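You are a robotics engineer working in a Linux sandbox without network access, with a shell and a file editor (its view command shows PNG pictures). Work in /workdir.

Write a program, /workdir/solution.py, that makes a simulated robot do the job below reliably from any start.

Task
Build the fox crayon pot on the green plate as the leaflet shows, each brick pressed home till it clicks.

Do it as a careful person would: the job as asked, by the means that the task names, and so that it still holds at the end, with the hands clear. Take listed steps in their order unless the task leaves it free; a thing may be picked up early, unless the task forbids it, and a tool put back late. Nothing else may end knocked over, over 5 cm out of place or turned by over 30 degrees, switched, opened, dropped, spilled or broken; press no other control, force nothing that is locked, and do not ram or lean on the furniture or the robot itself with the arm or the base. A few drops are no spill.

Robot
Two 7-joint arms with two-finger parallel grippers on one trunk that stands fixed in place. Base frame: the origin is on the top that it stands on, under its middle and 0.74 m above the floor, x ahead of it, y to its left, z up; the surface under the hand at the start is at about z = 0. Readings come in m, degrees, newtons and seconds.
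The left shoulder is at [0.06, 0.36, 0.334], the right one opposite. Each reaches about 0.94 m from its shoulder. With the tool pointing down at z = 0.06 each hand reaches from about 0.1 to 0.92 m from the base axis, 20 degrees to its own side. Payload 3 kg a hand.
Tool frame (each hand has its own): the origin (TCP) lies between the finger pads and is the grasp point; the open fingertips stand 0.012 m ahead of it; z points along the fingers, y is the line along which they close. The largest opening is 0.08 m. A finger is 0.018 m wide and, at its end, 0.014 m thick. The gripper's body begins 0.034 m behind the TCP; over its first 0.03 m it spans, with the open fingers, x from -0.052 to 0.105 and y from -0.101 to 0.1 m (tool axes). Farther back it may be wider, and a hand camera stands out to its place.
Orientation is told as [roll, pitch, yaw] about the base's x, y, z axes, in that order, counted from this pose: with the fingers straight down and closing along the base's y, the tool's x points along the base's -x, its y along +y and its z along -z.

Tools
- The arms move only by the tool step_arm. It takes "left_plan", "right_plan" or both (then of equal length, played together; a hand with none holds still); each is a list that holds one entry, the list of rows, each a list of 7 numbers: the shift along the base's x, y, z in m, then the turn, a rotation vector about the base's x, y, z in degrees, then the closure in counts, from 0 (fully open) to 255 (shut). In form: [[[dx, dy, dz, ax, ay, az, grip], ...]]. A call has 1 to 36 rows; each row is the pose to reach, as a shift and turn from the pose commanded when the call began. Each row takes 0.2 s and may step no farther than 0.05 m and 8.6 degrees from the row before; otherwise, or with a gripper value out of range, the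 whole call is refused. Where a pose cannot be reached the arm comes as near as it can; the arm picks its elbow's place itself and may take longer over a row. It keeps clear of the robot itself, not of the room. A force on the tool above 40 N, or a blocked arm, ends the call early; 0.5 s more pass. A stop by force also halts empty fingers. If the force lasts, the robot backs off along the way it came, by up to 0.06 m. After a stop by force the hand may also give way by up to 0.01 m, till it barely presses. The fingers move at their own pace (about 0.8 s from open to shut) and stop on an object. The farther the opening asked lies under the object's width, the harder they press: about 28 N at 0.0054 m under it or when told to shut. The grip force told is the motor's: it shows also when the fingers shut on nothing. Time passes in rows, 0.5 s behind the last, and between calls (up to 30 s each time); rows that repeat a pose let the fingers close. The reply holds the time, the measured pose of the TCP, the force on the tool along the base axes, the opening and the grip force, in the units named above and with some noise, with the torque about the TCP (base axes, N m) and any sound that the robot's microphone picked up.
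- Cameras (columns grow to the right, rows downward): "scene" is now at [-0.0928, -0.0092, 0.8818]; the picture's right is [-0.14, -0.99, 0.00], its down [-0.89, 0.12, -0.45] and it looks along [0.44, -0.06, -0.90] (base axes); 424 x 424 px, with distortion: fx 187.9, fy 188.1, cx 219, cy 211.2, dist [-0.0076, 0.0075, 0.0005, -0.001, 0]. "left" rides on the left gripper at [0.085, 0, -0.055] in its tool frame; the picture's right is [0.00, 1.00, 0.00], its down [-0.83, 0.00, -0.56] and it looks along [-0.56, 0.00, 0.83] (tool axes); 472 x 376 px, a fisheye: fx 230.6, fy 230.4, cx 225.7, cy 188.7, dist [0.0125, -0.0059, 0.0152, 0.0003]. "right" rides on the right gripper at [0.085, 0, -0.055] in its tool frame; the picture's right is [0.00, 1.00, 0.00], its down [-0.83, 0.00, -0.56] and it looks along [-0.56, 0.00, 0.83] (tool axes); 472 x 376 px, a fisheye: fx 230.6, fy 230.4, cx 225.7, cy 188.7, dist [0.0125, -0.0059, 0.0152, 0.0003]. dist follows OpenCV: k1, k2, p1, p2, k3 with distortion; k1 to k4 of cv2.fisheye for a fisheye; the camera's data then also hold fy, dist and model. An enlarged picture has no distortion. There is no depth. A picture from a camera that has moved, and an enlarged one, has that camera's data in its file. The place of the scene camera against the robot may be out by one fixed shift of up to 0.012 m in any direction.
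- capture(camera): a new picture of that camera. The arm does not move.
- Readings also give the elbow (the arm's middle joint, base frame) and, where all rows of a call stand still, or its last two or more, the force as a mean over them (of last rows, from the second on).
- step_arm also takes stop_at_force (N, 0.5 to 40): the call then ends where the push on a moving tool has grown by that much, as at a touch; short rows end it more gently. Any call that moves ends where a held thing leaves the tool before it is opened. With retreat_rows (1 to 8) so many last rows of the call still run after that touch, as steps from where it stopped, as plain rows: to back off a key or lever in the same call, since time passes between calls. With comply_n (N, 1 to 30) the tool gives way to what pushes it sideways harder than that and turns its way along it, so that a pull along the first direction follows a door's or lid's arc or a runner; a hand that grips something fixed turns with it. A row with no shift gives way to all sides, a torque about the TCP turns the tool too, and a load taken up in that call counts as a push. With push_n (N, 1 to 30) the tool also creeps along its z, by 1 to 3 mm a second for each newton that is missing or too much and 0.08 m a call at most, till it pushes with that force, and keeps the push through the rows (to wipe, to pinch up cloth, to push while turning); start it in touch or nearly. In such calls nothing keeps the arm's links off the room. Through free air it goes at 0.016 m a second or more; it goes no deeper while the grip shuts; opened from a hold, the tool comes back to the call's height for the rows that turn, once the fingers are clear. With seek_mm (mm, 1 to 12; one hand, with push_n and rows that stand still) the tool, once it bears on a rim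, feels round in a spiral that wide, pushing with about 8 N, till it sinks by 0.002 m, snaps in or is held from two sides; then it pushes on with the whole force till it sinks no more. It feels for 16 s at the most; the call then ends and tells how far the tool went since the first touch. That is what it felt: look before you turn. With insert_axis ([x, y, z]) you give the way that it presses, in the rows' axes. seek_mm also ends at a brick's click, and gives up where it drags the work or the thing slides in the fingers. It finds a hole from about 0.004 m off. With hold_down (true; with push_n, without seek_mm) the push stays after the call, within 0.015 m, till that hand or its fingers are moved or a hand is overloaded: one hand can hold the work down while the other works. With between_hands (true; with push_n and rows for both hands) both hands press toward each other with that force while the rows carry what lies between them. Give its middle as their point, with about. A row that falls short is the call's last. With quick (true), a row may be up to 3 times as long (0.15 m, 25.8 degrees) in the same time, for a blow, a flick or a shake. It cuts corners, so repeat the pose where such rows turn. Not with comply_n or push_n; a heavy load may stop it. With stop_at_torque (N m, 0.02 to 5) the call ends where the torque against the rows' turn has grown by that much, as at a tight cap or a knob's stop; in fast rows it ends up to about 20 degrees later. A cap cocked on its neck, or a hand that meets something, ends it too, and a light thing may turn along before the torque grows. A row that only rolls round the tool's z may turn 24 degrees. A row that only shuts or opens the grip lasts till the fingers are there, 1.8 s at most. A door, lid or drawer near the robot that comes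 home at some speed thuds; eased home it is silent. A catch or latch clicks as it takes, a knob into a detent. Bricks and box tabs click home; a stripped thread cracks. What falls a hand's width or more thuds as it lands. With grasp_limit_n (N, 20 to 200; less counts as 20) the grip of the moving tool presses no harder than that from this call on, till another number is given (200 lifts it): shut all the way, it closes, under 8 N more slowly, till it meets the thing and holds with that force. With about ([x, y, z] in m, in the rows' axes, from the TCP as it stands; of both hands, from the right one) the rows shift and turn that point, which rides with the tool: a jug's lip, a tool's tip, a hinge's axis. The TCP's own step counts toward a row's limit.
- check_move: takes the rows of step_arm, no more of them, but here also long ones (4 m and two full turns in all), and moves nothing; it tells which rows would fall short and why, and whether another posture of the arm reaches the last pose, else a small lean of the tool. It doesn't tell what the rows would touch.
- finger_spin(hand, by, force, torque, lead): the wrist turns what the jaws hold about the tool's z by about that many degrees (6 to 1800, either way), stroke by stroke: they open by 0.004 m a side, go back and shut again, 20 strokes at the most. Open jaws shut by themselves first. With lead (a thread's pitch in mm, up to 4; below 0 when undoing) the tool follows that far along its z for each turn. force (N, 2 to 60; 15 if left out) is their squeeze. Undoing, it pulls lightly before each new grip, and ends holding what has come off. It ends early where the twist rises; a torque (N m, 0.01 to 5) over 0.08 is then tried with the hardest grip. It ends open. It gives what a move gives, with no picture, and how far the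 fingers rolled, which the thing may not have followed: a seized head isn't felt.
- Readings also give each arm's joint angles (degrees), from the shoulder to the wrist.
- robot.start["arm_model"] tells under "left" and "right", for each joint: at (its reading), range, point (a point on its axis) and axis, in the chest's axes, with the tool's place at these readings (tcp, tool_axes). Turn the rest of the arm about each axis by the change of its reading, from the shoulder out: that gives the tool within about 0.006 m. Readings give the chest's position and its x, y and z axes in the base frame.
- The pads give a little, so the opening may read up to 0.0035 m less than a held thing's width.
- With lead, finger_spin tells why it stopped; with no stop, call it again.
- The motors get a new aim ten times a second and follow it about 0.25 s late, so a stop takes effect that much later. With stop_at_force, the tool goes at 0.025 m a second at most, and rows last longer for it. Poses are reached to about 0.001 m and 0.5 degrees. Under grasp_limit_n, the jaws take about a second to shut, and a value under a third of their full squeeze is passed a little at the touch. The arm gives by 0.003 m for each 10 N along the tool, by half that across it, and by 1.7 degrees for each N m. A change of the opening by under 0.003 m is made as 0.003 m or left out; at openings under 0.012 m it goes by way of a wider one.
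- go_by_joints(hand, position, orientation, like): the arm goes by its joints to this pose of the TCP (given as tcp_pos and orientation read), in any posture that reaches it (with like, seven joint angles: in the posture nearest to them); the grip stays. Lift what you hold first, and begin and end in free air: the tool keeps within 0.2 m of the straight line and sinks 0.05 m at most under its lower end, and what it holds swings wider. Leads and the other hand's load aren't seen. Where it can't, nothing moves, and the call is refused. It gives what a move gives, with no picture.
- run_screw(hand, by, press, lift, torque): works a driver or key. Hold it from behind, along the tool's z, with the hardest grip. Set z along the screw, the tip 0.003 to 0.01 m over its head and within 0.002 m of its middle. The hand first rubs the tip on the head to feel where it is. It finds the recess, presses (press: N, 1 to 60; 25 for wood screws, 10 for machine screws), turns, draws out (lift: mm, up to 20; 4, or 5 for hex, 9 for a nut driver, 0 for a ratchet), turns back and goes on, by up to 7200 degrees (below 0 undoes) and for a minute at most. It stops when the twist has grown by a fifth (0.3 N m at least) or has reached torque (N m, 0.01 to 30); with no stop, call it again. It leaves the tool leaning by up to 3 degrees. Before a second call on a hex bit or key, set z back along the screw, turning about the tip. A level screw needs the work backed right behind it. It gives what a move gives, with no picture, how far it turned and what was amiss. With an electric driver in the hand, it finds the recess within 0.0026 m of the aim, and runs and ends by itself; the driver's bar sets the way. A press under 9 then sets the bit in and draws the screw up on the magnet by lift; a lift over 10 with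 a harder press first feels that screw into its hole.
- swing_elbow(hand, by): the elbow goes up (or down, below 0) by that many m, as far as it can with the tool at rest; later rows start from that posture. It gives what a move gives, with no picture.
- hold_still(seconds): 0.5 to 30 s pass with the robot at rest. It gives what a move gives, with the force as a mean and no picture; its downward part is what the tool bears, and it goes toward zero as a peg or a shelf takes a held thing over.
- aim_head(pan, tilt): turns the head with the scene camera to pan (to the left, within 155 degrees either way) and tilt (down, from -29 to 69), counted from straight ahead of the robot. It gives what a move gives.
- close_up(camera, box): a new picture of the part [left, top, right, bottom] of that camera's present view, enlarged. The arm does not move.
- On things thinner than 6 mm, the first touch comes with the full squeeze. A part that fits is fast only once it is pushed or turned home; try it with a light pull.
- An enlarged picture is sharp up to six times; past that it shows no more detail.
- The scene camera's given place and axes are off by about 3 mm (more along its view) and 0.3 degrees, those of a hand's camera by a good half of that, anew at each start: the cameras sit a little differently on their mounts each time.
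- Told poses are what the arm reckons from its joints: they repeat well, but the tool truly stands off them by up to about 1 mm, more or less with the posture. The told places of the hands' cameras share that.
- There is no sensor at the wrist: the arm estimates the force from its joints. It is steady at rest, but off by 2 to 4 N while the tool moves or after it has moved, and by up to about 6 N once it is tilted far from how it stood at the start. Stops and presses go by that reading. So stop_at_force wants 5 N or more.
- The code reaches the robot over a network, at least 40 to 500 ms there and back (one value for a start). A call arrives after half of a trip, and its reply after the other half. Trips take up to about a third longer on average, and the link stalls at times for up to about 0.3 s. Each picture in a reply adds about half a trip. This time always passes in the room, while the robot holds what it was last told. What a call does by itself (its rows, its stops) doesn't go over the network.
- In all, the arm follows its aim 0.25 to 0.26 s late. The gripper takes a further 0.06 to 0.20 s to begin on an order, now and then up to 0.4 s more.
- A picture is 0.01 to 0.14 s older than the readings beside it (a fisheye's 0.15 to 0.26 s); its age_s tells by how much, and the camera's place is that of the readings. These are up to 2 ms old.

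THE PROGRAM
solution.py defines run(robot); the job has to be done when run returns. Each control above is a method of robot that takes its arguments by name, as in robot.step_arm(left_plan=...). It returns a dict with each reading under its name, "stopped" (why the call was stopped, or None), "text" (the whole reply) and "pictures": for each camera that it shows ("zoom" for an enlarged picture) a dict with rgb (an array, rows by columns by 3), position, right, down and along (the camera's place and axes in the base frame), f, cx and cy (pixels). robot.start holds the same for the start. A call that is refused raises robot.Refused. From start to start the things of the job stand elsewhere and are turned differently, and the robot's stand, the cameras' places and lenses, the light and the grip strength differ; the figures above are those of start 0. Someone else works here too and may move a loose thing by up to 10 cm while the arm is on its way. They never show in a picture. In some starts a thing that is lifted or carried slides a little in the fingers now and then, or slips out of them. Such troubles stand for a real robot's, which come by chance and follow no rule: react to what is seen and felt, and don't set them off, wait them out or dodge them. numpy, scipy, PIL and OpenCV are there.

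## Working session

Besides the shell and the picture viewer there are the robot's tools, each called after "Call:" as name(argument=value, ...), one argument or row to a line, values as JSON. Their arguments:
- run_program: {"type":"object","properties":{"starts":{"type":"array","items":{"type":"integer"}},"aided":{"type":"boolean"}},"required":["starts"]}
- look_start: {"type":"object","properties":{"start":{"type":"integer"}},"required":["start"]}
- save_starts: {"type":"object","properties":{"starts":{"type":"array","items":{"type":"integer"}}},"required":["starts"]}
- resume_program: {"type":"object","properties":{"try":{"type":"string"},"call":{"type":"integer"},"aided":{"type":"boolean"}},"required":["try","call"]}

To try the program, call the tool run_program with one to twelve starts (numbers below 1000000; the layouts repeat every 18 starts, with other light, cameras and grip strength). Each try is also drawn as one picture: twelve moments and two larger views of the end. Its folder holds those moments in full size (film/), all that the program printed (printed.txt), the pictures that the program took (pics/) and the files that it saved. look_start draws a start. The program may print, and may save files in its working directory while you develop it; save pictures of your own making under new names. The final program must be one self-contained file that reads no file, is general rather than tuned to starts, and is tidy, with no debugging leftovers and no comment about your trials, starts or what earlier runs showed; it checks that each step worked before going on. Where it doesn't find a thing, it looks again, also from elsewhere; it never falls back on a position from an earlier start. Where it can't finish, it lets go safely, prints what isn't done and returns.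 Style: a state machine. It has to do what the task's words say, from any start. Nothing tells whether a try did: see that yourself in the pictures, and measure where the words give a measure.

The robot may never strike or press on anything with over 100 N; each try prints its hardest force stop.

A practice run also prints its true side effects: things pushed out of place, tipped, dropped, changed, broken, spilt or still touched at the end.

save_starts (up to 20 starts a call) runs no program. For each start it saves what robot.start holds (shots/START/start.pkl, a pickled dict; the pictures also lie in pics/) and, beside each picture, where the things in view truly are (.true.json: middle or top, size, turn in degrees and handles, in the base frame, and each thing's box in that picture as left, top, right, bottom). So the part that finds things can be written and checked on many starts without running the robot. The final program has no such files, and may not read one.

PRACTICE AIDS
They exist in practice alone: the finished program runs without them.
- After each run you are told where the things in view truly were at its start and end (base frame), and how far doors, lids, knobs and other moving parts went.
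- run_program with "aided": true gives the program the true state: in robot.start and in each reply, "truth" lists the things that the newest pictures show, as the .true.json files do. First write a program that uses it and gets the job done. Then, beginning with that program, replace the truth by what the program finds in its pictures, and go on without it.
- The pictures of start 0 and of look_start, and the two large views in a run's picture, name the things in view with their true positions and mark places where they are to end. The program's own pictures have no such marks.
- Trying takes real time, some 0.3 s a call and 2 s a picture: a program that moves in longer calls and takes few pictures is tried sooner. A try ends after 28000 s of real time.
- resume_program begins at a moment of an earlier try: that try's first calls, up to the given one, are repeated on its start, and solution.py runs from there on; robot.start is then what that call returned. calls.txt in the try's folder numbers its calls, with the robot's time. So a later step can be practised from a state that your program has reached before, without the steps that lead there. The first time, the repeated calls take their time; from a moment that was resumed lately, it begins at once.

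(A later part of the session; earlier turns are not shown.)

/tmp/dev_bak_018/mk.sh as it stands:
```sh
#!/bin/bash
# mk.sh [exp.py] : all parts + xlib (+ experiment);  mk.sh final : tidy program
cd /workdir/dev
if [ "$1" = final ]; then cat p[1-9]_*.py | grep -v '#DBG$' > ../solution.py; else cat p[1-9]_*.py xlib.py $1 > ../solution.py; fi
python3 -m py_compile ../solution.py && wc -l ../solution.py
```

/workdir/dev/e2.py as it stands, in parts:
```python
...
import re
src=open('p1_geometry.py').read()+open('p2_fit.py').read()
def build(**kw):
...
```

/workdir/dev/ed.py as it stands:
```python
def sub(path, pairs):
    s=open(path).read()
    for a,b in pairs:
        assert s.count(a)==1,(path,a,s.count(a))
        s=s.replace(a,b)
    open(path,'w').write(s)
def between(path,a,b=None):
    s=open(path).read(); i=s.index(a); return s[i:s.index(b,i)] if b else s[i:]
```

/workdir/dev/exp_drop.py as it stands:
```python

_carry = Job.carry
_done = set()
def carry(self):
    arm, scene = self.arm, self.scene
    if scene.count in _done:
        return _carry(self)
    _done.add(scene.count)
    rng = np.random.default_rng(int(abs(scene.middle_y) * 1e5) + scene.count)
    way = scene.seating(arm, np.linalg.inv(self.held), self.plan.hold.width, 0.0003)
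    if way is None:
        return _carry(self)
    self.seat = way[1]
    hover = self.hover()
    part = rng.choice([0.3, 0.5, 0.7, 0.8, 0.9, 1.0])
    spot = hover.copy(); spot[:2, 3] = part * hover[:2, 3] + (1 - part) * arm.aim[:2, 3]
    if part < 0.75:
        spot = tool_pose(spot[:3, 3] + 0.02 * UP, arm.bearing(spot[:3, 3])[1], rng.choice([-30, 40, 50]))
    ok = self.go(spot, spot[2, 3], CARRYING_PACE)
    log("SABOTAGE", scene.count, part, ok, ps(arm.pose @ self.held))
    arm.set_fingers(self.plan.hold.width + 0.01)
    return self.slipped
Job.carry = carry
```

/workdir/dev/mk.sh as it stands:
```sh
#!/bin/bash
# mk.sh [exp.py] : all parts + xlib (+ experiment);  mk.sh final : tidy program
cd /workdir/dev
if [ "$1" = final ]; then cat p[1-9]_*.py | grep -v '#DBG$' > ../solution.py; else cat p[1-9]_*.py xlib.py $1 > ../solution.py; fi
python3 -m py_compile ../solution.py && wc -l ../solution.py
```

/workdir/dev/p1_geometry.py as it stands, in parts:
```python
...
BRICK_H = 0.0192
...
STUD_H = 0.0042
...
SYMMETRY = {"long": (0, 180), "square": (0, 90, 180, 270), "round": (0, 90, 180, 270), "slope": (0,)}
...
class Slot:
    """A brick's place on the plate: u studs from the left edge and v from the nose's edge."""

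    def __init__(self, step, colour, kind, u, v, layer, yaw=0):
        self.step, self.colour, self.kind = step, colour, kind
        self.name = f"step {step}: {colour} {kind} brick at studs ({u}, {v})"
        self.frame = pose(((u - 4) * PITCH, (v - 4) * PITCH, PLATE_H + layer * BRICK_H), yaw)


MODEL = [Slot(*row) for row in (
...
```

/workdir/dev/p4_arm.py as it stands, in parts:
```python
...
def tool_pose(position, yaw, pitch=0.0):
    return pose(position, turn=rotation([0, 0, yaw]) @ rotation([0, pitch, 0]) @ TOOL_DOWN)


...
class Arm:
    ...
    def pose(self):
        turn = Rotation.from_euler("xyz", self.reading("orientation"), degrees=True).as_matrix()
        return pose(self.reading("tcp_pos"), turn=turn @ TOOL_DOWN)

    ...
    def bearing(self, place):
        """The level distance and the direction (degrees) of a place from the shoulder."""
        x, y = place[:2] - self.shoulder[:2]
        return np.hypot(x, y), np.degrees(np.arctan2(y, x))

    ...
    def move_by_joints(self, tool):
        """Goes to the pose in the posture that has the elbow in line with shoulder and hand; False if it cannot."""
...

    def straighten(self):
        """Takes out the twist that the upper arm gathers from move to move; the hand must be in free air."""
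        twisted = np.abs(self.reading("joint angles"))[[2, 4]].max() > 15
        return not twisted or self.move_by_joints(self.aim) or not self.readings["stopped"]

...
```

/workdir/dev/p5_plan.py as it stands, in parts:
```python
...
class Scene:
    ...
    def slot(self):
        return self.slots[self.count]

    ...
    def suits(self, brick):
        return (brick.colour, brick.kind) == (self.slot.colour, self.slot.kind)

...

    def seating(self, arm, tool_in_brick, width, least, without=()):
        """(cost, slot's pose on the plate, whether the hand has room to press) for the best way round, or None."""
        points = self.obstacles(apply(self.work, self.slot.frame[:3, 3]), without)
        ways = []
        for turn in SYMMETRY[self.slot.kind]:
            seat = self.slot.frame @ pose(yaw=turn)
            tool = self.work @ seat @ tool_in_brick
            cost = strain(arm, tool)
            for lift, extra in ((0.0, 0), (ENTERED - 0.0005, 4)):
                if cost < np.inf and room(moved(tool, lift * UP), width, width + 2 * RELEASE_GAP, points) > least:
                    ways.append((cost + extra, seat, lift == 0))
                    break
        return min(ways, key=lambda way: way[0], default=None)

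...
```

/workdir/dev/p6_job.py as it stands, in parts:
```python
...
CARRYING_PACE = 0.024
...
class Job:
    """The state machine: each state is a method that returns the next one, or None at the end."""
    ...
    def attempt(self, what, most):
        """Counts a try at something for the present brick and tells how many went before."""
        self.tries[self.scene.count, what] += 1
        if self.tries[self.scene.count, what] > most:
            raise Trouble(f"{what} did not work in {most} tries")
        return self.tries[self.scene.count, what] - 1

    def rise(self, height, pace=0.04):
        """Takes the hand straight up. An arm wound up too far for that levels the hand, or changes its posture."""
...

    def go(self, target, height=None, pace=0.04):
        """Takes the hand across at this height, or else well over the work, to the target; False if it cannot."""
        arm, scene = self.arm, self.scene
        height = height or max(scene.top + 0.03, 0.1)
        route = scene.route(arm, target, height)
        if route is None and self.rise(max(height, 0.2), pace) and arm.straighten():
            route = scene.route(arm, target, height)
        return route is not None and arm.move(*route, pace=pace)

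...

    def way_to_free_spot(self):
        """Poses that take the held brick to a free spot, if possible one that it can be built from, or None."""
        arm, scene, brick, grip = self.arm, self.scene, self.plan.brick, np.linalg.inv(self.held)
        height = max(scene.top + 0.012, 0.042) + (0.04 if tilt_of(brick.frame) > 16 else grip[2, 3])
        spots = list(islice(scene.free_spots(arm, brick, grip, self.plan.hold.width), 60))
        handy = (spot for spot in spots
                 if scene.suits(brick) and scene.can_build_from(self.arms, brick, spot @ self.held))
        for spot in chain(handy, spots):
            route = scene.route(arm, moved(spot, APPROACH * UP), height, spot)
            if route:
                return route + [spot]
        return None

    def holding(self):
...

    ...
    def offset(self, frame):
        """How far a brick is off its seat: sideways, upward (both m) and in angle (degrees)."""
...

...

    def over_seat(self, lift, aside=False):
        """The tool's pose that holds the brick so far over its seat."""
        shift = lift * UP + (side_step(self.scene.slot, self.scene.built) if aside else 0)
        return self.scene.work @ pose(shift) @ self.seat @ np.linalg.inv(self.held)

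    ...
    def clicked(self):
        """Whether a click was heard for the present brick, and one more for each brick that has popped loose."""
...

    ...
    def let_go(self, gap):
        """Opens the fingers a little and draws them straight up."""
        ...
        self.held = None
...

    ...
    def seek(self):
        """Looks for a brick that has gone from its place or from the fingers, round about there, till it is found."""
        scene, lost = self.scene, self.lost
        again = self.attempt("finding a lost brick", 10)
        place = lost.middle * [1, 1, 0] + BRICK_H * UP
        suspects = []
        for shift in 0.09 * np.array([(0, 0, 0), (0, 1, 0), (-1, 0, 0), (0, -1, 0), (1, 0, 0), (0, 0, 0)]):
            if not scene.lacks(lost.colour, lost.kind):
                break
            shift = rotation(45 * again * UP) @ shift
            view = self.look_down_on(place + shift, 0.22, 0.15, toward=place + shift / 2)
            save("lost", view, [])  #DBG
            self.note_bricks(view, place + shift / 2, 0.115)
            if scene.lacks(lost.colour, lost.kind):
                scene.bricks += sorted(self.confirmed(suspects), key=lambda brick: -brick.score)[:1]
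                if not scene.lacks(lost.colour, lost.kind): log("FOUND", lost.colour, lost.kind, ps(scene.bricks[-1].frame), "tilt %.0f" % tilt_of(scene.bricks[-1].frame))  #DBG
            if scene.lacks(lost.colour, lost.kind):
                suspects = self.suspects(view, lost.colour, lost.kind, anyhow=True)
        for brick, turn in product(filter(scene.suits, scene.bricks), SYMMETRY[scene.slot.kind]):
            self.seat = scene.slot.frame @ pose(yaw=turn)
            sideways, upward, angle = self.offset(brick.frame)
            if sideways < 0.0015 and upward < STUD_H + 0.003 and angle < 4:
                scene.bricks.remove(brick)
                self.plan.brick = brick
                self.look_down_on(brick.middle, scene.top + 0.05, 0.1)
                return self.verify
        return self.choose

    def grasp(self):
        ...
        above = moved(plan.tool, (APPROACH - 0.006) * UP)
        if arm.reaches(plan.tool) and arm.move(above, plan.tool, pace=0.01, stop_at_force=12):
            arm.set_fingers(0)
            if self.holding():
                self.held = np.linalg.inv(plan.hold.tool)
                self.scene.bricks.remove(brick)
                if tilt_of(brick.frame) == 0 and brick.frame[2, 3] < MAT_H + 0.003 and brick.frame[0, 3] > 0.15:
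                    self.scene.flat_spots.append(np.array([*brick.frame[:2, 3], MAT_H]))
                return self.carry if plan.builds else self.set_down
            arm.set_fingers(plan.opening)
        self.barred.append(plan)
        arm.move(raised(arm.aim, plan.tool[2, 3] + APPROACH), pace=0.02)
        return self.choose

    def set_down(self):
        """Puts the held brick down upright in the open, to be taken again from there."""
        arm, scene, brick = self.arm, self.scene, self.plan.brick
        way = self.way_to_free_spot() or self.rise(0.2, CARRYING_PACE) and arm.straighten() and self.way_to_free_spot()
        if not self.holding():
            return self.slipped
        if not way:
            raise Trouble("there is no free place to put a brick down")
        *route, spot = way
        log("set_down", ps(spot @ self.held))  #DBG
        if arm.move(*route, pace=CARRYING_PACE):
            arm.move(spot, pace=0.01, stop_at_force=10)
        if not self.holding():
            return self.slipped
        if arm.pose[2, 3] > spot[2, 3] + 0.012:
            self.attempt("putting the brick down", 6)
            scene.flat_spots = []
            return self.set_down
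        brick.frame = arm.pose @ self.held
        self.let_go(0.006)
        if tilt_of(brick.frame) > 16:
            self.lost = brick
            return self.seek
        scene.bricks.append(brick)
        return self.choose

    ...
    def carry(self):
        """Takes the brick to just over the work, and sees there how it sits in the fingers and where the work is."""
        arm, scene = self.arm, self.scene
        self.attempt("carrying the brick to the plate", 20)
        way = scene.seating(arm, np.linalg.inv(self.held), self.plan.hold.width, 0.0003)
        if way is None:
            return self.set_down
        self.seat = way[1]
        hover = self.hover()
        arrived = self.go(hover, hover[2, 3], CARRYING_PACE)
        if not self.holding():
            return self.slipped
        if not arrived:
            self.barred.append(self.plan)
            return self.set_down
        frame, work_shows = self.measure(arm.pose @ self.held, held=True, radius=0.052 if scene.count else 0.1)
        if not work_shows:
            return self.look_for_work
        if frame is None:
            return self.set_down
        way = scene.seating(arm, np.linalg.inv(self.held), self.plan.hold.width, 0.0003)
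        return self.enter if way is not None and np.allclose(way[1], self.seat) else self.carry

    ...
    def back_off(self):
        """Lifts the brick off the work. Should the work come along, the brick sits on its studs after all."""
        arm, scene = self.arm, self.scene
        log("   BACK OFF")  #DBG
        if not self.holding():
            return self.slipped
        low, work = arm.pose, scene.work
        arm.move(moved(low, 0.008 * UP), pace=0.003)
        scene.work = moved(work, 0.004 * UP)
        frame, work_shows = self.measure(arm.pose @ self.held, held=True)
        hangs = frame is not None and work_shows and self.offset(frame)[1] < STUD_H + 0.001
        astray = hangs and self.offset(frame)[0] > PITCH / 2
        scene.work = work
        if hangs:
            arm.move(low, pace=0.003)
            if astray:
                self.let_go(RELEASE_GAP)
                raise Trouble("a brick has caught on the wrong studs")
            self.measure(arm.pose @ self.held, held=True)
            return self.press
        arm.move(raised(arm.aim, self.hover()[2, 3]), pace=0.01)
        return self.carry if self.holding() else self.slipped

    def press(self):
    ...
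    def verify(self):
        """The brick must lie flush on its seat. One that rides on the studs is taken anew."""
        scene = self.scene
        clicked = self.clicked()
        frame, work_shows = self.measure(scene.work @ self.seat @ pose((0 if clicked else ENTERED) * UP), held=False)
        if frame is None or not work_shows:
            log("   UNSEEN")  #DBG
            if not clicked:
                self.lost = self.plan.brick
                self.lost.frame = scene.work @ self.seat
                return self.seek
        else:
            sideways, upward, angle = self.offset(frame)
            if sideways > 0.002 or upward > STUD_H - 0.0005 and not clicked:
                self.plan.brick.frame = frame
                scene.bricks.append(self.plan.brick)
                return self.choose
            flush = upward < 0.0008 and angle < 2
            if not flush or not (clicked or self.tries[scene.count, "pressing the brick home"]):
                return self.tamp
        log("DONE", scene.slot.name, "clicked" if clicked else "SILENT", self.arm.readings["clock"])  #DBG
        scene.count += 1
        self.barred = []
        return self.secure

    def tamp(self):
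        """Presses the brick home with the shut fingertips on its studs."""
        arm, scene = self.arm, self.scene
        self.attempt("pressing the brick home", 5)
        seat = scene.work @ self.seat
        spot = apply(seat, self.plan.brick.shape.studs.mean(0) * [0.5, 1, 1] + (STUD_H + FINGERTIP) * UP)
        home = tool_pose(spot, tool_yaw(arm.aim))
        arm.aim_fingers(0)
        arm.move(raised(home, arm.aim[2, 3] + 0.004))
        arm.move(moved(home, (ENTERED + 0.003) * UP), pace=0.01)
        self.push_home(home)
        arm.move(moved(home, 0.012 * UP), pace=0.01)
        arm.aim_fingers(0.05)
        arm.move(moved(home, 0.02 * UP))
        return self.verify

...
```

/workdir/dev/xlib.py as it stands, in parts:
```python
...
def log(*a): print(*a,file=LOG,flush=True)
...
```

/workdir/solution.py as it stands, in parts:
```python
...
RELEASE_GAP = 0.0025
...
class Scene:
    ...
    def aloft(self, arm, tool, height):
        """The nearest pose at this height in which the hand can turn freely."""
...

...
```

```bash
cd /workdir/dev; python3 - <<'EOF'
from ed import *
sub('p4_arm.py',[
('''    def straighten(self):
        """Takes out the twist that the upper arm gathers from move to move; the hand must be in free air."""''',
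'''    def straighten(self, *elsewhere):
        """Takes out the twist that the arm gathers from move to move, here in free air or else at another pose."""'''),
('''return not twisted or self.move_by_joints(self.aim) or not self.readings["stopped"]''',
 '''return not twisted or any(map(self.move_by_joints, (self.aim, *elsewhere))) or not self.readings["stopped"]'''),
])
sub('p6_job.py',[
('''    def go(self, target, height=None, pace=0.04):''',
'''    def unwind(self, height, pace):
        """Takes the hand up and the twist out of the arm, if need be with the hand levelled and turned outward."""
        arm = self.arm
        if not self.rise(height, pace):
            return False
        place = arm.aim[:3, 3]
        return arm.straighten(self.scene.aloft(arm, tool_pose(place, arm.bearing(place)[1]), max(height, 0.24)))

    def go(self, target, height=None, pace=0.04):'''),
("if route is None and self.rise(max(height, 0.2), pace) and arm.straighten():","if route is None and self.unwind(max(height, 0.2), pace):"),
("def way_to_free_spot(self):","def way_to_free_spot(self, tries):"),
("for spot in chain(handy, spots):","for spot in islice(chain(handy, spots), tries):"),
("way = self.way_to_free_spot() or self.rise(0.2, CARRYING_PACE) and arm.straighten() and self.way_to_free_spot()",
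 "way = self.way_to_free_spot(8) or self.unwind(0.2, CARRYING_PACE) and self.way_to_free_spot(120)"),
])
EOF
./mk.sh final; awk 'length>120' ../solution.py; ./mk.sh exp_drop.py; cat sab.sh; cd ../runs; grep -c "^LOST" 03[0-8]*/log.txt 04[2-4]*/log.txt | grep -v ":0" | tr '\n' ' '; grep -n "pop\|SECURE\|UNSEEN\|SILENT\|WOUND" 044*/log.txt | cut -c1-160
```

```text
2103 ../solution.py
2186 ../solution.py
#!/bin/bash
grep -nE 'SABOTAGE|LOST|FOUND|fallen|confirm|^grasp|^inspect|close|set_down \(|DONE|stopped|check |UNSEEN|BACK|^survey|> tamp|> seek|WOUND' $1/log.txt | sed -E 's/  +/ /g; s/np.float64//g; s/ hand would fall short//; s/hold \(/(/; s/stretch.*//; s/([0-9]\.[0-9])[0-9]( |\)|,)/\1\2/g' | cut -c1-${W:-130} | sed -n "${2:-1,80}p"
030_start37/log.txt:1 038_start26/log.txt:1 038_start31/log.txt:1 038_start34/log.txt:2 042_start28/log.txt:1 043_start46/log.txt:2 044_start58/log.txt:1 044_start58/log.txt:1521:   WOUND UP [-27.8, -14.8, 98.6, 136.8, 163.4, -32.8, -97.0]
044_start66/log.txt:588:   WOUND UP [77.2, 15.7, -4.4, 126.4, 3.7, 7.9, -2.5]
```

Call:
run_program(
  starts=[58,62,67,69],
)

```text
start 58: the program ran to its end; ended at 3265 s after 1644 calls; force stops 1, the hardest at 40 N; side effects: none; picture: runs/045_start58/film.png
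truly, at the start (base frame, m): green base plate middle [0.39, -0.009, 0.005], turned 179.0 degrees; white two-by-four brick middle [0.317, -0.215, 0.018], turned 90.0 degrees; white two-by-two brick middle [0.411, -0.225, 0.018], turned 88.0 degrees; white two-by-two brick middle [0.241, -0.133, 0.015], turned 12.0 degrees; orange two-by-two brick middle [0.407, -0.172, 0.018], turned 152.0 degrees; orange two-by-four brick middle [0.345, -0.39, 0.018], turned -155.0 degrees; orange two-by-four brick middle [0.472, 0.239, 0.018], turned -128.0 degrees; orange two-by-four brick middle [0.448, -0.314, 0.018], turned 167.0 degrees; orange two-by-four brick middle [0.256, 0.265, 0.018], turned 92.0 degrees; orange two-by-four brick middle [0.239, 0.164, 0.018], turned -119.0 degrees; orange two-by-four brick middle [0.318, -0.31, 0.018], turned -89.0 degrees; black round brick middle [0.311, 0.125, 0.018], turned 136.0 degrees; orange two-by-two brick middle [0.327, 0.197, 0.018], turned -15.0 degrees; orange two-by-four brick middle [0.315, 0.33, 0.018], turned -88.0 degrees; orange two-by-four brick middle [0.394, 0.115, 0.018], turned -65.0 degrees; orange two-by-two brick middle [0.43, -0.395, 0.018], turned -84.0 degrees
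truly, at the end (base frame, m): green base plate middle [0.416, -0.01, 0.005], turned -180.0 degrees; white two-by-four brick middle [0.384, -0.01, 0.018], turned -180.0 degrees; white two-by-two brick middle [0.4, -0.042, 0.018], turned -90.0 degrees; white two-by-two brick middle [0.4, 0.022, 0.018], turned 0.0 degrees; orange two-by-two brick middle [0.432, 0.022, 0.018], turned -90.0 degrees; orange two-by-four brick middle [0.448, 0.022, 0.037], turned 0.0 degrees; orange two-by-four brick middle [0.416, -0.042, 0.037], turned 0.0 degrees; orange two-by-four brick middle [0.464, 0.006, 0.018], turned -90.0 degrees; orange two-by-four brick middle [0.4, 0.006, 0.037], turned 90.0 degrees; orange two-by-four brick middle [0.448, -0.042, 0.018], turned -180.0 degrees; orange two-by-four brick middle [0.464, -0.026, 0.037], turned 90.0 degrees; black round brick middle [0.368, -0.01, 0.037], turned 90.0 degrees; orange two-by-two brick middle [0.4, -0.01, 0.057], turned -90.0 degrees; orange two-by-four brick middle [0.448, -0.042, 0.057], turned -180.0 degrees; orange two-by-four brick middle [0.464, 0.006, 0.057], turned -90.0 degrees; orange two-by-two brick middle [0.432, 0.022, 0.057], turned 90.0 degrees
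The fox crayon pot is built.

start 62: the program ran to its end; ended at 6127 s after 2266 calls; force stops 0; side effects: none; picture: runs/045_start62/film.png
truly, at the start (base frame, m): green base plate middle [0.345, -0.061, 0.005], turned -86.0 degrees; white two-by-four brick middle [0.311, -0.431, 0.018], turned 89.0 degrees; white two-by-two brick middle [0.324, -0.332, 0.018], turned 146.0 degrees; white two-by-two brick middle [0.212, -0.273, 0.018], turned -96.0 degrees; orange two-by-two brick middle [0.442, -0.42, 0.018], turned -133.0 degrees; orange two-by-four brick middle [0.385, -0.404, 0.018], turned 96.0 degrees; orange two-by-four brick middle [0.411, 0.107, 0.018], turned -45.0 degrees; orange two-by-four brick middle [0.407, -0.31, 0.018], turned -139.0 degrees; orange two-by-four brick middle [0.314, 0.072, 0.018], turned 173.0 degrees; orange two-by-four brick middle [0.23, 0.098, 0.018], turned 123.0 degrees; orange two-by-four brick middle [0.43, -0.222, 0.018], turned 41.0 degrees; black round brick middle [0.378, 0.298, 0.018], turned -86.0 degrees; orange two-by-two brick middle [0.318, 0.206, 0.018], turned -91.0 degrees; orange two-by-four brick middle [0.316, 0.284, 0.018], turned -88.0 degrees; orange two-by-four brick middle [0.438, 0.235, 0.018], turned 97.0 degrees; orange two-by-two brick middle [0.233, -0.442, 0.018], turned 66.0 degrees
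truly, at the end (base frame, m): green base plate middle [0.366, -0.055, 0.005], turned -86.0 degrees; white two-by-four brick middle [0.334, -0.058, 0.018], turned -176.0 degrees; white two-by-two brick middle [0.347, -0.025, 0.018], turned -176.0 degrees; white two-by-two brick middle [0.352, -0.088, 0.018], turned 4.0 degrees; orange two-by-two brick middle [0.379, -0.022, 0.018], turned -85.0 degrees; orange two-by-four brick middle [0.349, -0.04, 0.037], turned 94.0 degrees; orange two-by-four brick middle [0.412, -0.036, 0.018], turned -86.0 degrees; orange two-by-four brick middle [0.368, -0.087, 0.037], turned -176.0 degrees; orange two-by-four brick middle [0.415, -0.067, 0.037], turned 94.0 degrees; orange two-by-four brick middle [0.4, -0.085, 0.057], turned 4.0 degrees; orange two-by-four brick middle [0.4, -0.085, 0.018], turned 4.0 degrees; black round brick middle [0.318, -0.059, 0.037], turned 94.0 degrees; orange two-by-two brick middle [0.35, -0.056, 0.057], turned 4.0 degrees; orange two-by-four brick middle [0.412, -0.036, 0.057], turned 94.0 degrees; orange two-by-four brick middle [0.395, -0.021, 0.037], turned 4.0 degrees; orange two-by-two brick middle [0.379, -0.022, 0.057], turned -86.0 degrees
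The fox crayon pot is built.

start 67: the program ran to its end; ended at 4249 s after 1889 calls; force stops 0; side effects: none; picture: runs/045_start67/film.png
truly, at the start (base frame, m): green base plate middle [0.351, 0.062, 0.005], turned -155.0 degrees; white two-by-four brick middle [0.319, -0.113, 0.018], turned 89.0 degrees; white two-by-two brick middle [0.228, -0.302, 0.018], turned 163.0 degrees; white two-by-two brick middle [0.226, -0.053, 0.018], turned -10.0 degrees; orange two-by-two brick middle [0.371, -0.126, 0.018], turned 36.0 degrees; orange two-by-four brick middle [0.423, -0.328, 0.018], turned 79.0 degrees; orange two-by-four brick middle [0.33, 0.276, 0.018], turned -93.0 degrees; orange two-by-four brick middle [0.386, -0.256, 0.018], turned 171.0 degrees; orange two-by-four brick middle [0.366, 0.453, 0.018], turned 88.0 degrees; orange two-by-four brick middle [0.231, 0.287, 0.018], turned -37.0 degrees; orange two-by-four brick middle [0.301, -0.313, 0.018], turned -172.0 degrees; black round brick middle [0.4, 0.373, 0.018], turned -159.0 degrees; orange two-by-two brick middle [0.296, 0.373, 0.018], turned -91.0 degrees; orange two-by-four brick middle [0.457, 0.279, 0.018], turned 50.0 degrees; orange two-by-four brick middle [0.392, 0.303, 0.018], turned 91.0 degrees; orange two-by-two brick middle [0.234, -0.233, 0.018], turned -139.0 degrees
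truly, at the end (base frame, m): green base plate middle [0.367, 0.054, 0.005], turned -152.0 degrees; white two-by-four brick middle [0.339, 0.039, 0.018], turned -152.0 degrees; white two-by-two brick middle [0.368, 0.019, 0.018], turned -62.0 degrees; white two-by-two brick middle [0.338, 0.075, 0.018], turned 28.0 degrees; orange two-by-two brick middle [0.353, 0.047, 0.057], turned -62.0 degrees; orange two-by-four brick middle [0.402, 0.091, 0.057], turned -62.0 degrees; orange two-by-four brick middle [0.411, 0.041, 0.057], turned 28.0 degrees; orange two-by-four brick middle [0.382, 0.026, 0.037], turned -152.0 degrees; orange two-by-four brick middle [0.411, 0.041, 0.018], turned 28.0 degrees; orange two-by-four brick middle [0.381, 0.098, 0.037], turned -152.0 degrees; orange two-by-four brick middle [0.346, 0.061, 0.037], turned -62.0 degrees; black round brick middle [0.325, 0.032, 0.037], turned 118.0 degrees; orange two-by-two brick middle [0.366, 0.09, 0.018], turned 118.0 degrees; orange two-by-four brick middle [0.417, 0.063, 0.037], turned -62.0 degrees; orange two-by-four brick middle [0.402, 0.091, 0.018], turned 118.0 degrees; orange two-by-two brick middle [0.367, 0.09, 0.057], turned 28.0 degrees
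Stopped: pressing the brick home did not work in 5 tries. Not done: step 11: brown slope brick at studs (6, 3), and the 1 bricks after it.

start 69: the program ran to its end; ended at 873 s after 525 calls; force stops 2, the hardest at 55 N; side effects: none; picture: runs/045_start69/film.png
truly, at the start (base frame, m): green base plate middle [0.338, 0.176, 0.005], turned 101.0 degrees; white two-by-four brick middle [0.323, -0.098, 0.018], turned 99.0 degrees; white two-by-two brick middle [0.473, -0.162, 0.018], turned 100.0 degrees; white two-by-two brick middle [0.125, -0.038, 0.012], turned -119.0 degrees; orange two-by-two brick middle [0.336, -0.221, 0.018], turned -71.0 degrees; orange two-by-four brick middle [0.468, 0.024, 0.018], turned 33.0 degrees; orange two-by-four brick middle [0.385, 0.33, 0.018], turned 79.0 degrees; orange two-by-four brick middle [0.43, -0.056, 0.018], turned 79.0 degrees; orange two-by-four brick middle [0.259, 0.489, 0.018], turned 90.0 degrees; orange two-by-four brick middle [0.256, 0.394, 0.018], turned 85.0 degrees; orange two-by-four brick middle [0.404, -0.198, 0.018], turned -70.0 degrees; black round brick middle [0.383, 0.562, 0.018], turned -89.0 degrees; orange two-by-two brick middle [0.207, 0.499, 0.016], turned 151.0 degrees; orange two-by-four brick middle [0.32, 0.551, 0.018], turned -91.0 degrees; orange two-by-four brick middle [0.423, 0.412, 0.018], turned 131.0 degrees; orange two-by-two brick middle [0.235, -0.181, 0.018], turned 72.0 degrees
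truly, at the end (base frame, m): green base plate middle [0.338, 0.177, 0.005], turned 102.0 degrees; white two-by-four brick middle [0.306, 0.171, 0.018], turned 12.0 degrees; white two-by-two brick middle [0.315, 0.205, 0.018], turned 102.0 degrees; white two-by-two brick middle [0.328, 0.143, 0.018], turned 12.0 degrees; orange two-by-two brick middle [0.294, 0.074, 0.013], turned 132.0 degrees; orange two-by-four brick middle [0.468, 0.024, 0.018], turned 33.0 degrees; orange two-by-four brick middle [0.371, 0.273, 0.012], turned -161.0 degrees; orange two-by-four brick middle [0.187, 0.022, 0.012], turned 111.0 degrees; orange two-by-four brick middle [0.259, 0.489, 0.018], turned 90.0 degrees; orange two-by-four brick middle [0.256, 0.394, 0.018], turned 85.0 degrees; orange two-by-four brick middle [0.404, -0.198, 0.018], turned -70.0 degrees; black round brick middle [0.383, 0.562, 0.018], turned -89.0 degrees; orange two-by-two brick middle [0.207, 0.499, 0.016], turned 151.0 degrees; orange two-by-four brick middle [0.32, 0.551, 0.018], turned -91.0 degrees; orange two-by-four brick middle [0.423, 0.412, 0.018], turned 131.0 degrees; orange two-by-two brick middle [0.347, 0.212, 0.018], turned -168.0 degrees
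Stopped: carrying the brick to the plate did not work in 20 tries. Not done: step 4: orange long brick at studs (6, 6), and the 15 bricks after it.
```

```bash
cd /workdir/runs/045_start67; n=$(grep -n "^NEXT" log.txt | tail -1 | cut -d: -f1); tail -n +$n log.txt | grep -v "gains\|fallen\|check\|joints\|confirm" | sed -E 's/([0-9]\.[0-9])[0-9]( |\)|,)/\1\2/g' | cut -c1-170 | tail -48 | head -40; ls | tail -8 | tr '\n' ' '
```

```text
grasp left builds brown slope hold (-5.0 0.0 20.2) y180.0 t(0.0 0.0) w 31.7 open 47.7 stretch 0.283 wind -135
   close (415.5 372.1 5.7) y1.8 t(0.5 0.1) 0.9 [-1.   0.3  1.5]
> carry 4621s
SABOTAGE 18 1.0 True (366.2 19.6 97.4) y118.1 t(0.1 0.1)
> slipped 4627s
LOST (366.1 19.7 97.4) y118.4 t(0.1 0.1)
> seek 4628s
FOUND brown slope (367.6 18.8 65.3) y118.2 t(-1.5 0.1) tilt 2
> verify 4665s
   measure 0.9 0.7 rel (-0.4 -0.1 2.1) y0.2 t(0.8 1.4) held (-30.5 -0.8 -70.9) y166.6 t(-1.0 -1.2) work (365.3 55.0 -0.0) y-61.7 t(0.0 0.0)
> tamp 4667s
       4184.8 left [0.3698, 0.0143, 0.1004] miss 3.7 F [-0.5, -3.1, 9.0] w 0.0   
       4187.4 left [0.3698, 0.0143, 0.1004] miss 3.7 F [-0.3, -0.8, 9.6] w 0.0   
> verify 4678s
   measure 0.8 0.8 rel (-0.7 -0.5 0.6) y1.1 t(-5.6 0.9) held (-4.2 1.5 -54.9) y167.4 t(5.1 -2.2) work (364.7 56.0 0.2) y-61.8 t(0.1 0.0)
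> tamp 4679s
       4197.4 left [0.3686, 0.0158, 0.1003] miss 2.9 F [-0.8, -1.0, 9.3] w 0.0   
       4200.1 left [0.3686, 0.0158, 0.1003] miss 2.9 F [-0.8, -1.0, 9.2] w 0.0   
> verify 4690s
   measure 0.8 0.8 rel (-0.8 -0.5 0.6) y1.1 t(-5.5 0.9) held (-2.0 1.1 -54.9) y167.4 t(5.2 -2.1) work (365.3 55.5 0.1) y-61.8 t(0.0 0.0)
> tamp 4692s
       4210.1 left [0.369, 0.0155, 0.1005] miss 3.1 F [-1.8, -2.1, 10.6] w 0.0   
       4212.7 left [0.369, 0.0155, 0.1005] miss 3.1 F [-1.8, -1.9, 10.9] w 0.0   
> verify 4703s
   measure 0.8 0.8 rel (-0.8 -0.5 0.5) y1.2 t(-5.5 1.1) held (-1.8 1.4 -54.6) y167.4 t(5.1 -2.3) work (365.6 55.4 0.1) y-61.9 t(0.0 0.0)
> tamp 4705s
       4222.9 left [0.3696, 0.0151, 0.1002] miss 3.0 F [-0.7, -1.4, 10.2] w 0.0   
       4225.5 left [0.3697, 0.015, 0.1001] miss 3.0 F [-0.7, -1.5, 10.2] w 0.0   
> verify 4716s
   measure 0.8 0.8 rel (-0.9 -0.5 0.5) y1.2 t(-5.6 1.1) held (-1.9 1.1 -55.0) y167.3 t(5.2 -2.4) work (366.0 54.8 0.1) y-61.9 t(0.0 0.0)
> tamp 4718s
       4236.1 left [0.3698, 0.0148, 0.1003] miss 2.9 F [-0.2, 0.4, 8.3] w 0.0   
       4238.7 left [0.3698, 0.0148, 0.1003] miss 2.9 F [0.0, 0.6, 8.7] w 0.0   
> verify 4731s
   measure 0.8 0.8 rel (-0.9 -0.5 0.5) y1.2 t(-5.6 1.1) held (-2.5 1.0 -54.6) y167.2 t(5.3 -2.3) work (366.6 54.5 0.0) y-62.0 t(0.0 0.0)
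> tamp 4733s
ERROR Traceback (most recent call last):
  File "solution.py", line 2135, in run
    state, errors = state(), 0
                    ~~~~~^^
859_m18.jpg calls.txt film film.png log.txt pics printed.txt solution.py 
```

```bash
cd /workdir/runs/045_start69; n=$(grep -n "^NEXT" log.txt | tail -1 | cut -d: -f1); tail -n +$n log.txt | grep -v "gains\|fallen\|check\|joints\|confirm" | sed -E 's/([0-9]\.[0-9])[0-9]( |\)|,)/\1\2/g' | cut -c1-170 | head -36
```

```text
NEXT step 4: orange long brick at studs (6, 6) 
> choose 688s
> inspect 688s
inspect [('orange', 'long', '(385.6 329.7 4.5) y78.6 t(-0.1 0.2)', np.float64(0.8))]
> choose 691s
> grasp 691s
grasp left builds orange long hold (0.0 0.0 20.2) y180.0 t(0.0 0.0) w 31.7 open 47.7 stretch 0.259 wind -51
   close (385.5 329.4 5.6) y78.7 t(-0.1 0.3) 0.9 [-0.  -0.3  1.1]
> carry 698s
SABOTAGE 4 0.5 True (366.7 245.8 68.9) y159.7 t(45.9 -15.8)
> slipped 705s
LOST (366.8 245.8 69.3) y159.6 t(45.8 -15.9)
> seek 707s
> choose 711s
> inspect 711s
inspect [('orange', 'long', '(430.7 -55.4 4.9) y79.5 t(-0.4 0.0)', np.float64(0.9))]
> choose 715s
> grasp 715s
grasp left builds orange long hold (0.0 0.0 20.2) y180.0 t(0.0 0.0) w 31.7 open 47.7 stretch 0.478 wind -7
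   close (429.9 -56.0 5.8) y79.5 t(-0.0 0.3) 0.9 [-0.9 -0.6  0.9]
> carry 722s
   measure 0.9 0.8 rel (-0.8 0.6 35.6) y-0.1 t(0.6 0.0) held (-0.5 0.0 -19.4) y179.9 t(-0.4 -0.0) work (337.6 177.2 0.3) y-78.2 t(-0.0 -0.1)
> carry 730s
   measure 0.8 0.7 rel (1.5 -0.9 35.6) y0.4 t(-0.3 -0.1) held (-0.5 -0.4 -19.8) y-179.9 t(-0.2 -0.0) work (337.4 177.6 0.0) y-78.3 t(0.2 0.0)
> carry 738s
   measure 0.9 0.8 rel (-1.3 0.6 35.3) y-0.5 t(-0.2 -0.1) held (-0.4 0.1 -19.4) y179.9 t(-0.4 -0.0) work (337.3 177.3 0.4) y-78.3 t(-0.0 -0.2)
> carry 747s
   measure 0.8 0.7 rel (1.2 -1.8 35.7) y0.2 t(-0.3 -0.3) held (-0.5 -0.3 -19.6) y-179.9 t(-0.2 -0.0) work (337.3 177.6 0.2) y-78.3 t(0.2 0.0)
> carry 756s
   measure 0.9 0.8 rel (-1.4 0.6 35.4) y-0.1 t(-0.2 -0.1) held (-0.5 0.2 -19.4) y179.9 t(-0.4 -0.1) work (337.3 177.5 0.4) y-78.3 t(-0.0 -0.2)
> carry 765s
   measure 0.8 0.7 rel (1.6 -0.6 35.9) y-0.0 t(-0.4 -0.2) held (-0.6 0.1 -20.0) y179.9 t(-0.3 0.0) work (337.6 177.4 -0.1) y-78.4 t(0.2 -0.0)
> carry 773s
   measure 0.9 0.8 rel (-1.2 1.2 35.5) y-0.5 t(-0.3 0.0) held (-0.6 -0.2 -19.5) y180.0 t(-0.5 -0.1) work (337.4 177.4 0.2) y-78.3 t(-0.0 -0.2)
> carry 781s
   measure 0.8 0.8 rel (1.1 -1.4 35.7) y0.4 t(-0.4 -0.6) held (-0.4 -0.4 -20.0) y-179.9 t(-0.2 -0.0) work (337.4 177.5 -0.0) y-78.3 t(0.1 0.0)
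```

```bash
cd /workdir/runs; python3 - <<'EOF'
import glob,re,collections
c=collections.Counter(); k=collections.Counter()
for f in sorted(glob.glob('0*/log.txt')):
    n=m=0
    for l in open(f):
        if l.startswith('> tamp'): n+=1
        if l.startswith('> carry'): m+=1
        if l.startswith('SABOTAGE'): m-=1
        if l.startswith('DONE'):
            c[' '.join(l.split()[3:5]),n]+=1; k[m]+=1; n=m=0
print(sorted(c.items())); print(sorted(k.items()))
EOF
cd /workdir/dev; python3 - <<'EOF'
from ed import *
sub('p5_plan.py',[
('''    def seating(self, arm, tool_in_brick, width, least, without=()):
        """(cost, slot's pose on the plate, whether the hand has room to press) for the best way round, or None."""''',
'''    def seating(self, arm, tool_in_brick, width, least, without=(), seats=()):
        """(cost, seat, whether the hand has room to press) for the best of these seats, or of all; else None."""'''),
('''        for turn in SYMMETRY[self.slot.kind]:
            seat = self.slot.frame @ pose(yaw=turn)
''','''        for seat in seats or self.slot.seats:
'''),
])
sub('p1_geometry.py',[
('''PLATE_H + layer * BRICK_H), yaw)
''','''PLATE_H + layer * BRICK_H), yaw)
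        self.seats = [self.frame @ pose(yaw=turn) for turn in SYMMETRY[kind]]
'''),
('''u studs from the left edge and v from the nose's edge."""''','''u studs from the left edge and v from the nose's, with a seat for each way round."""'''),
("A brick's place on the plate: u studs","A brick's place: u studs"),
("from the left edge and v from the nose's, with","from the plate's left edge and v from the nose's, with"),
])
sub('p6_job.py',[
('''    def over_seat(self, lift, aside=False):''','''    def lies_at_seat(self, brick, most_sideways, most_angle):
        """Whether a brick lies on or just over the studs where it belongs; if so, that way round becomes its seat."""
        if not self.scene.suits(brick):
            return False
        for seat in self.scene.slot.seats:
            self.seat = seat
            sideways, upward, angle = self.offset(brick.frame)
            if sideways < most_sideways and upward < STUD_H + 0.003 and angle < most_angle:
                return True
        return False

    def seating(self, *seats):
        return self.scene.seating(self.arm, np.linalg.inv(self.held), self.plan.hold.width, 0.0003, seats=seats)

    def over_seat(self, lift, aside=False):'''),
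('''        for brick, turn in product(filter(scene.suits, scene.bricks), SYMMETRY[scene.slot.kind]):
            self.seat = scene.slot.frame @ pose(yaw=turn)
            sideways, upward, angle = self.offset(brick.frame)
            if sideways < 0.0015 and upward < STUD_H + 0.003 and angle < 4:
''','''        for brick in scene.bricks:
            if brick.kind != "slope" and self.lies_at_seat(brick, 0.0015, 4):
'''),
('''                return self.carry if plan.builds else self.set_down
''','''                if self.lies_at_seat(brick, 0.003, 10):
                    return self.back_off
                return self.carry if plan.builds else self.set_down
'''),
('''        self.attempt("carrying the brick to the plate", 20)
        way = scene.seating(arm, np.linalg.inv(self.held), self.plan.hold.width, 0.0003)
        if way is None:
''','''        again = self.attempt("carrying the brick to the plate", 24)
        way = self.seating()
        if way is None or again % 5 == 4:
'''),
('''        way = scene.seating(arm, np.linalg.inv(self.held), self.plan.hold.width, 0.0003)
        return self.enter if way is not None and np.allclose(way[1], self.seat) else self.carry
''','''        return self.enter if self.seating(self.seat) else self.carry
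'''),
('''        arm = self.arm
        way = self.scene.seating(arm, np.linalg.inv(self.held), self.plan.hold.width, 0.0003)
''','''        way = self.seating(self.seat)
'''),
('''        return self.carry if self.holding() else self.slipped
''','''        if not self.holding():
            return self.slipped
        return self.carry if self.plan.builds else self.set_down
'''),
('''One that rides on the studs is taken anew."""''','''One that rides on the studs, or sticks askew, is taken anew."""'''),
('''            if sideways > 0.002 or upward > STUD_H - 0.0005 and not clicked:
                self.plan.brick.frame = frame
''','''            flush = upward < 0.0008 and angle < 2
            tamped = self.tries[scene.count, "pressing the brick home"]
            sticks = not flush and not clicked and tamped % 3 == 2
            if sideways > 0.002 or upward > STUD_H - 0.0005 and not clicked or sticks:
                self.tries[scene.count, "pressing the brick home"] += sticks
                self.plan.brick.frame = frame
'''),
('''            flush = upward < 0.0008 and angle < 2
            if not flush or not (clicked or self.tries[scene.count, "pressing the brick home"]):
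                return self.tamp''','''            if not (flush and (clicked or tamped) or clicked and tamped > 1):
                return self.tamp'''),
('self.attempt("pressing the brick home", 5)','self.attempt("pressing the brick home", 11)'),
])
EOF
grep -n "def verify" -A32 p6_job.py
```

```text
[(('black round', 0), 53), (('blue round', 0), 4), (('blue round', 1), 91), (('brown slope', 0), 79), (('brown slope', 1), 3), (('brown slope', 2), 1), (('brown slope', 5), 1), (('orange long', 0), 363), (('orange long', 1), 87), (('orange long', 2), 2), (('orange square', 0), 162), (('orange square', 1), 2), (('white long', 0), 66), (('white long', 1), 3), (('white round', 0), 40), (('white square', 0), 131), (('white square', 2), 1)]
[(0, 40), (1, 997), (2, 46), (3, 5), (5, 1)]
596:    def verify(self):
597-        """The brick must lie flush on its seat. One that rides on the studs, or sticks askew, is taken anew."""
598-        scene = self.scene
599-        clicked = self.clicked()
600-        frame, work_shows = self.measure(scene.work @ self.seat @ pose((0 if clicked else ENTERED) * UP), held=False)
601-        if frame is None or not work_shows:
602-            log("   UNSEEN")  #DBG
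603-            if not clicked:
604-                self.lost = self.plan.brick
605-                self.lost.frame = scene.work @ self.seat
606-                return self.seek
607-        else:
608-            sideways, upward, angle = self.offset(frame)
609-            flush = upward < 0.0008 and angle < 2
610-            tamped = self.tries[scene.count, "pressing the brick home"]
611-            sticks = not flush and not clicked and tamped % 3 == 2
612-            if sideways > 0.002 or upward > STUD_H - 0.0005 and not clicked or sticks:
613-                self.tries[scene.count, "pressing the brick home"] += sticks
614-                self.plan.brick.frame = frame
615-                scene.bricks.append(self.plan.brick)
616-                return self.choose
617-            if not (flush and (clicked or tamped) or clicked and tamped > 1):
618-                return self.tamp
619-        log("DONE", scene.slot.name, "clicked" if clicked else "SILENT", self.arm.readings["clock"])  #DBG
620-        scene.count += 1
621-        self.barred = []
622-        return self.secure
623-
624-    def tamp(self):
625-        """Presses the brick home with the shut fingertips on its studs."""
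626-        arm, scene = self.arm, self.scene
627-        self.attempt("pressing the brick home", 11)
628-        seat = scene.work @ self.seat
```

```bash
cd /workdir/dev; python3 - <<'EOF'
from ed import *
sub('p6_job.py',[
('''            flush = upward < 0.0008 and angle < 2
            tamped = self.tries[scene.count, "pressing the brick home"]
            sticks = not flush and not clicked and tamped % 3 == 2
''','''            tamped = self.tries[scene.count, "pressing the brick home"]
            flush = max(upward / 0.0008, angle / 2) < (2 if clicked and tamped else 1)
            sticks = not flush and tamped % 3 == 2
'''),
("if not (flush and (clicked or tamped) or clicked and tamped > 1):","if not (flush and (clicked or tamped)):"),
])
EOF
cat > exp_stick.py <<'EOF'

_press = Job.press
_done = set()
def press(self):
    if self.scene.count in _done or self.clicked():
        return _press(self)
    _done.add(self.scene.count)
    log("SABOTAGE stick", self.scene.count)
    self.let_go(RELEASE_GAP)
    if self.scene.count != 18:
        self.tries[self.scene.count, "pressing the brick home"] = 2
    return self.verify
Job.press = press
EOF
./mk.sh final; awk 'length>120' ../solution.py; ./mk.sh exp_stick.py
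```

```text
2120 ../solution.py
2193 ../solution.py
```

Call:
run_program(
  starts=[69],
)

```text
start 69: the program ran to its end; ended at 1487 s after 1104 calls; force stops 2, the hardest at 46 N; side effects: none; picture: runs/046_start69/film.png
truly, at the start (base frame, m): green base plate middle [0.338, 0.176, 0.005], turned 101.0 degrees; white two-by-four brick middle [0.323, -0.098, 0.018], turned 99.0 degrees; white two-by-two brick middle [0.473, -0.162, 0.018], turned 100.0 degrees; white two-by-two brick middle [0.125, -0.038, 0.012], turned -119.0 degrees; orange two-by-two brick middle [0.336, -0.221, 0.018], turned -71.0 degrees; orange two-by-four brick middle [0.468, 0.024, 0.018], turned 33.0 degrees; orange two-by-four brick middle [0.385, 0.33, 0.018], turned 79.0 degrees; orange two-by-four brick middle [0.43, -0.056, 0.018], turned 79.0 degrees; orange two-by-four brick middle [0.259, 0.489, 0.018], turned 90.0 degrees; orange two-by-four brick middle [0.256, 0.394, 0.018], turned 85.0 degrees; orange two-by-four brick middle [0.404, -0.198, 0.018], turned -70.0 degrees; black round brick middle [0.383, 0.562, 0.018], turned -89.0 degrees; orange two-by-two brick middle [0.207, 0.499, 0.016], turned 151.0 degrees; orange two-by-four brick middle [0.32, 0.551, 0.018], turned -91.0 degrees; orange two-by-four brick middle [0.423, 0.412, 0.018], turned 131.0 degrees; orange two-by-two brick middle [0.235, -0.181, 0.018], turned 72.0 degrees
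truly, at the end (base frame, m): green base plate middle [0.353, 0.174, 0.005], turned 102.0 degrees; white two-by-four brick middle [0.322, 0.168, 0.018], turned 12.0 degrees; white two-by-two brick middle [0.344, 0.14, 0.018], turned 102.0 degrees; white two-by-two brick middle [0.331, 0.203, 0.018], turned 12.0 degrees; orange two-by-two brick middle [0.363, 0.209, 0.018], turned 11.0 degrees; orange two-by-four brick middle [0.397, 0.2, 0.018], turned 102.0 degrees; orange two-by-four brick middle [0.391, 0.149, 0.018], turned 12.0 degrees; orange two-by-four brick middle [0.36, 0.143, 0.037], turned 12.0 degrees; orange two-by-four brick middle [0.391, 0.149, 0.057], turned 12.0 degrees; orange two-by-four brick middle [0.397, 0.2, 0.057], turned 101.0 degrees; orange two-by-four brick middle [0.404, 0.168, 0.037], turned -79.0 degrees; black round brick middle [0.306, 0.165, 0.037], turned 101.0 degrees; orange two-by-two brick middle [0.338, 0.171, 0.057], turned 12.0 degrees; orange two-by-four brick middle [0.378, 0.212, 0.037], turned 11.0 degrees; orange two-by-four brick middle [0.335, 0.187, 0.037], turned 102.0 degrees; orange two-by-two brick middle [0.363, 0.209, 0.057], turned -168.0 degrees
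The fox crayon pot is built.
```

```bash
cd /workdir/dev; cat > states.sh <<'EOF'
#!/bin/bash
# states.sh run [min states]: the state sequence of each brick that took more than so many states
awk -v m=${2:-12} '/^NEXT/{if(n>m)print name": "s; name=$3" "$4" "$5; s=""; n=0} /^> /{if($2!="choose"&&$2!="next_brick"&&$2!="secure"){s=s" "substr($2,1,4)}; n++} / pop/{s=s" POP"} /^SABOTAGE/{s=s" *"} /^ERROR/{s=s" ERROR"} END{if(n>m)print name": "s}' $1/log.txt | cut -c1-${W:-260}
EOF
chmod +x states.sh; ./states.sh ../runs/046_start69 5
```

```text
:  star find cali surv insp gras carr ente pres * veri insp gras back pres veri
3: white square:  insp gras carr ente pres * veri insp gras back pres veri
3: white square:  insp gras carr ente pres * veri insp gras back pres veri
4: orange square:  insp gras insp seek insp gras carr ente pres * veri insp gras back pres veri
4: orange long:  insp gras carr ente back carr ente back carr ente pres * veri insp gras back pres veri
4: orange long:  insp gras carr ente pres * veri insp gras back pres veri
5: orange long:  insp gras carr ente pres * veri insp gras back pres veri
5: orange long:  insp gras carr ente pres * veri insp gras back pres veri
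6: orange long:  insp gras carr ente pres * veri insp gras back pres veri
6: orange long:  insp gras carr ente pres * veri insp gras back pres veri
7: black round:  insp gras carr ente pres * veri insp gras back pres veri
8: orange long:  insp gras carr ente pres * veri insp gras back pres veri
8: orange long:  insp gras set_ insp gras carr ente pres * veri insp gras back carr ente pres veri
8: orange square:  insp gras carr ente pres * veri insp gras back pres veri
9: orange square:  insp gras set_ insp gras carr ente back carr ente pres * veri insp gras back carr ente pres veri
10: blue round:  insp gras carr ente pres * veri insp surv insp gras back pres veri tamp veri
10: blue round:  insp gras carr ente pres * veri insp gras back carr ente pres veri tamp veri
11: brown slope:  insp gras carr ente pres * veri insp gras back pres veri
11: brown slope:  insp gras carr ente pres * veri tamp veri
12: white round:  insp gras carr ente pres * veri insp gras back carr ente pres veri fini
```

```bash
cd /workdir/dev; ./mk.sh final; cp ../solution.py bak/final_047.py; ./mk.sh exp_drop.py; rm -rf ../runs/04[0-6]*/pics; df -h /workdir | tail -1
```

```text
2120 ../solution.py
2203 ../solution.py
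/dev/vda        252G  4.4G   77G   6% /
```

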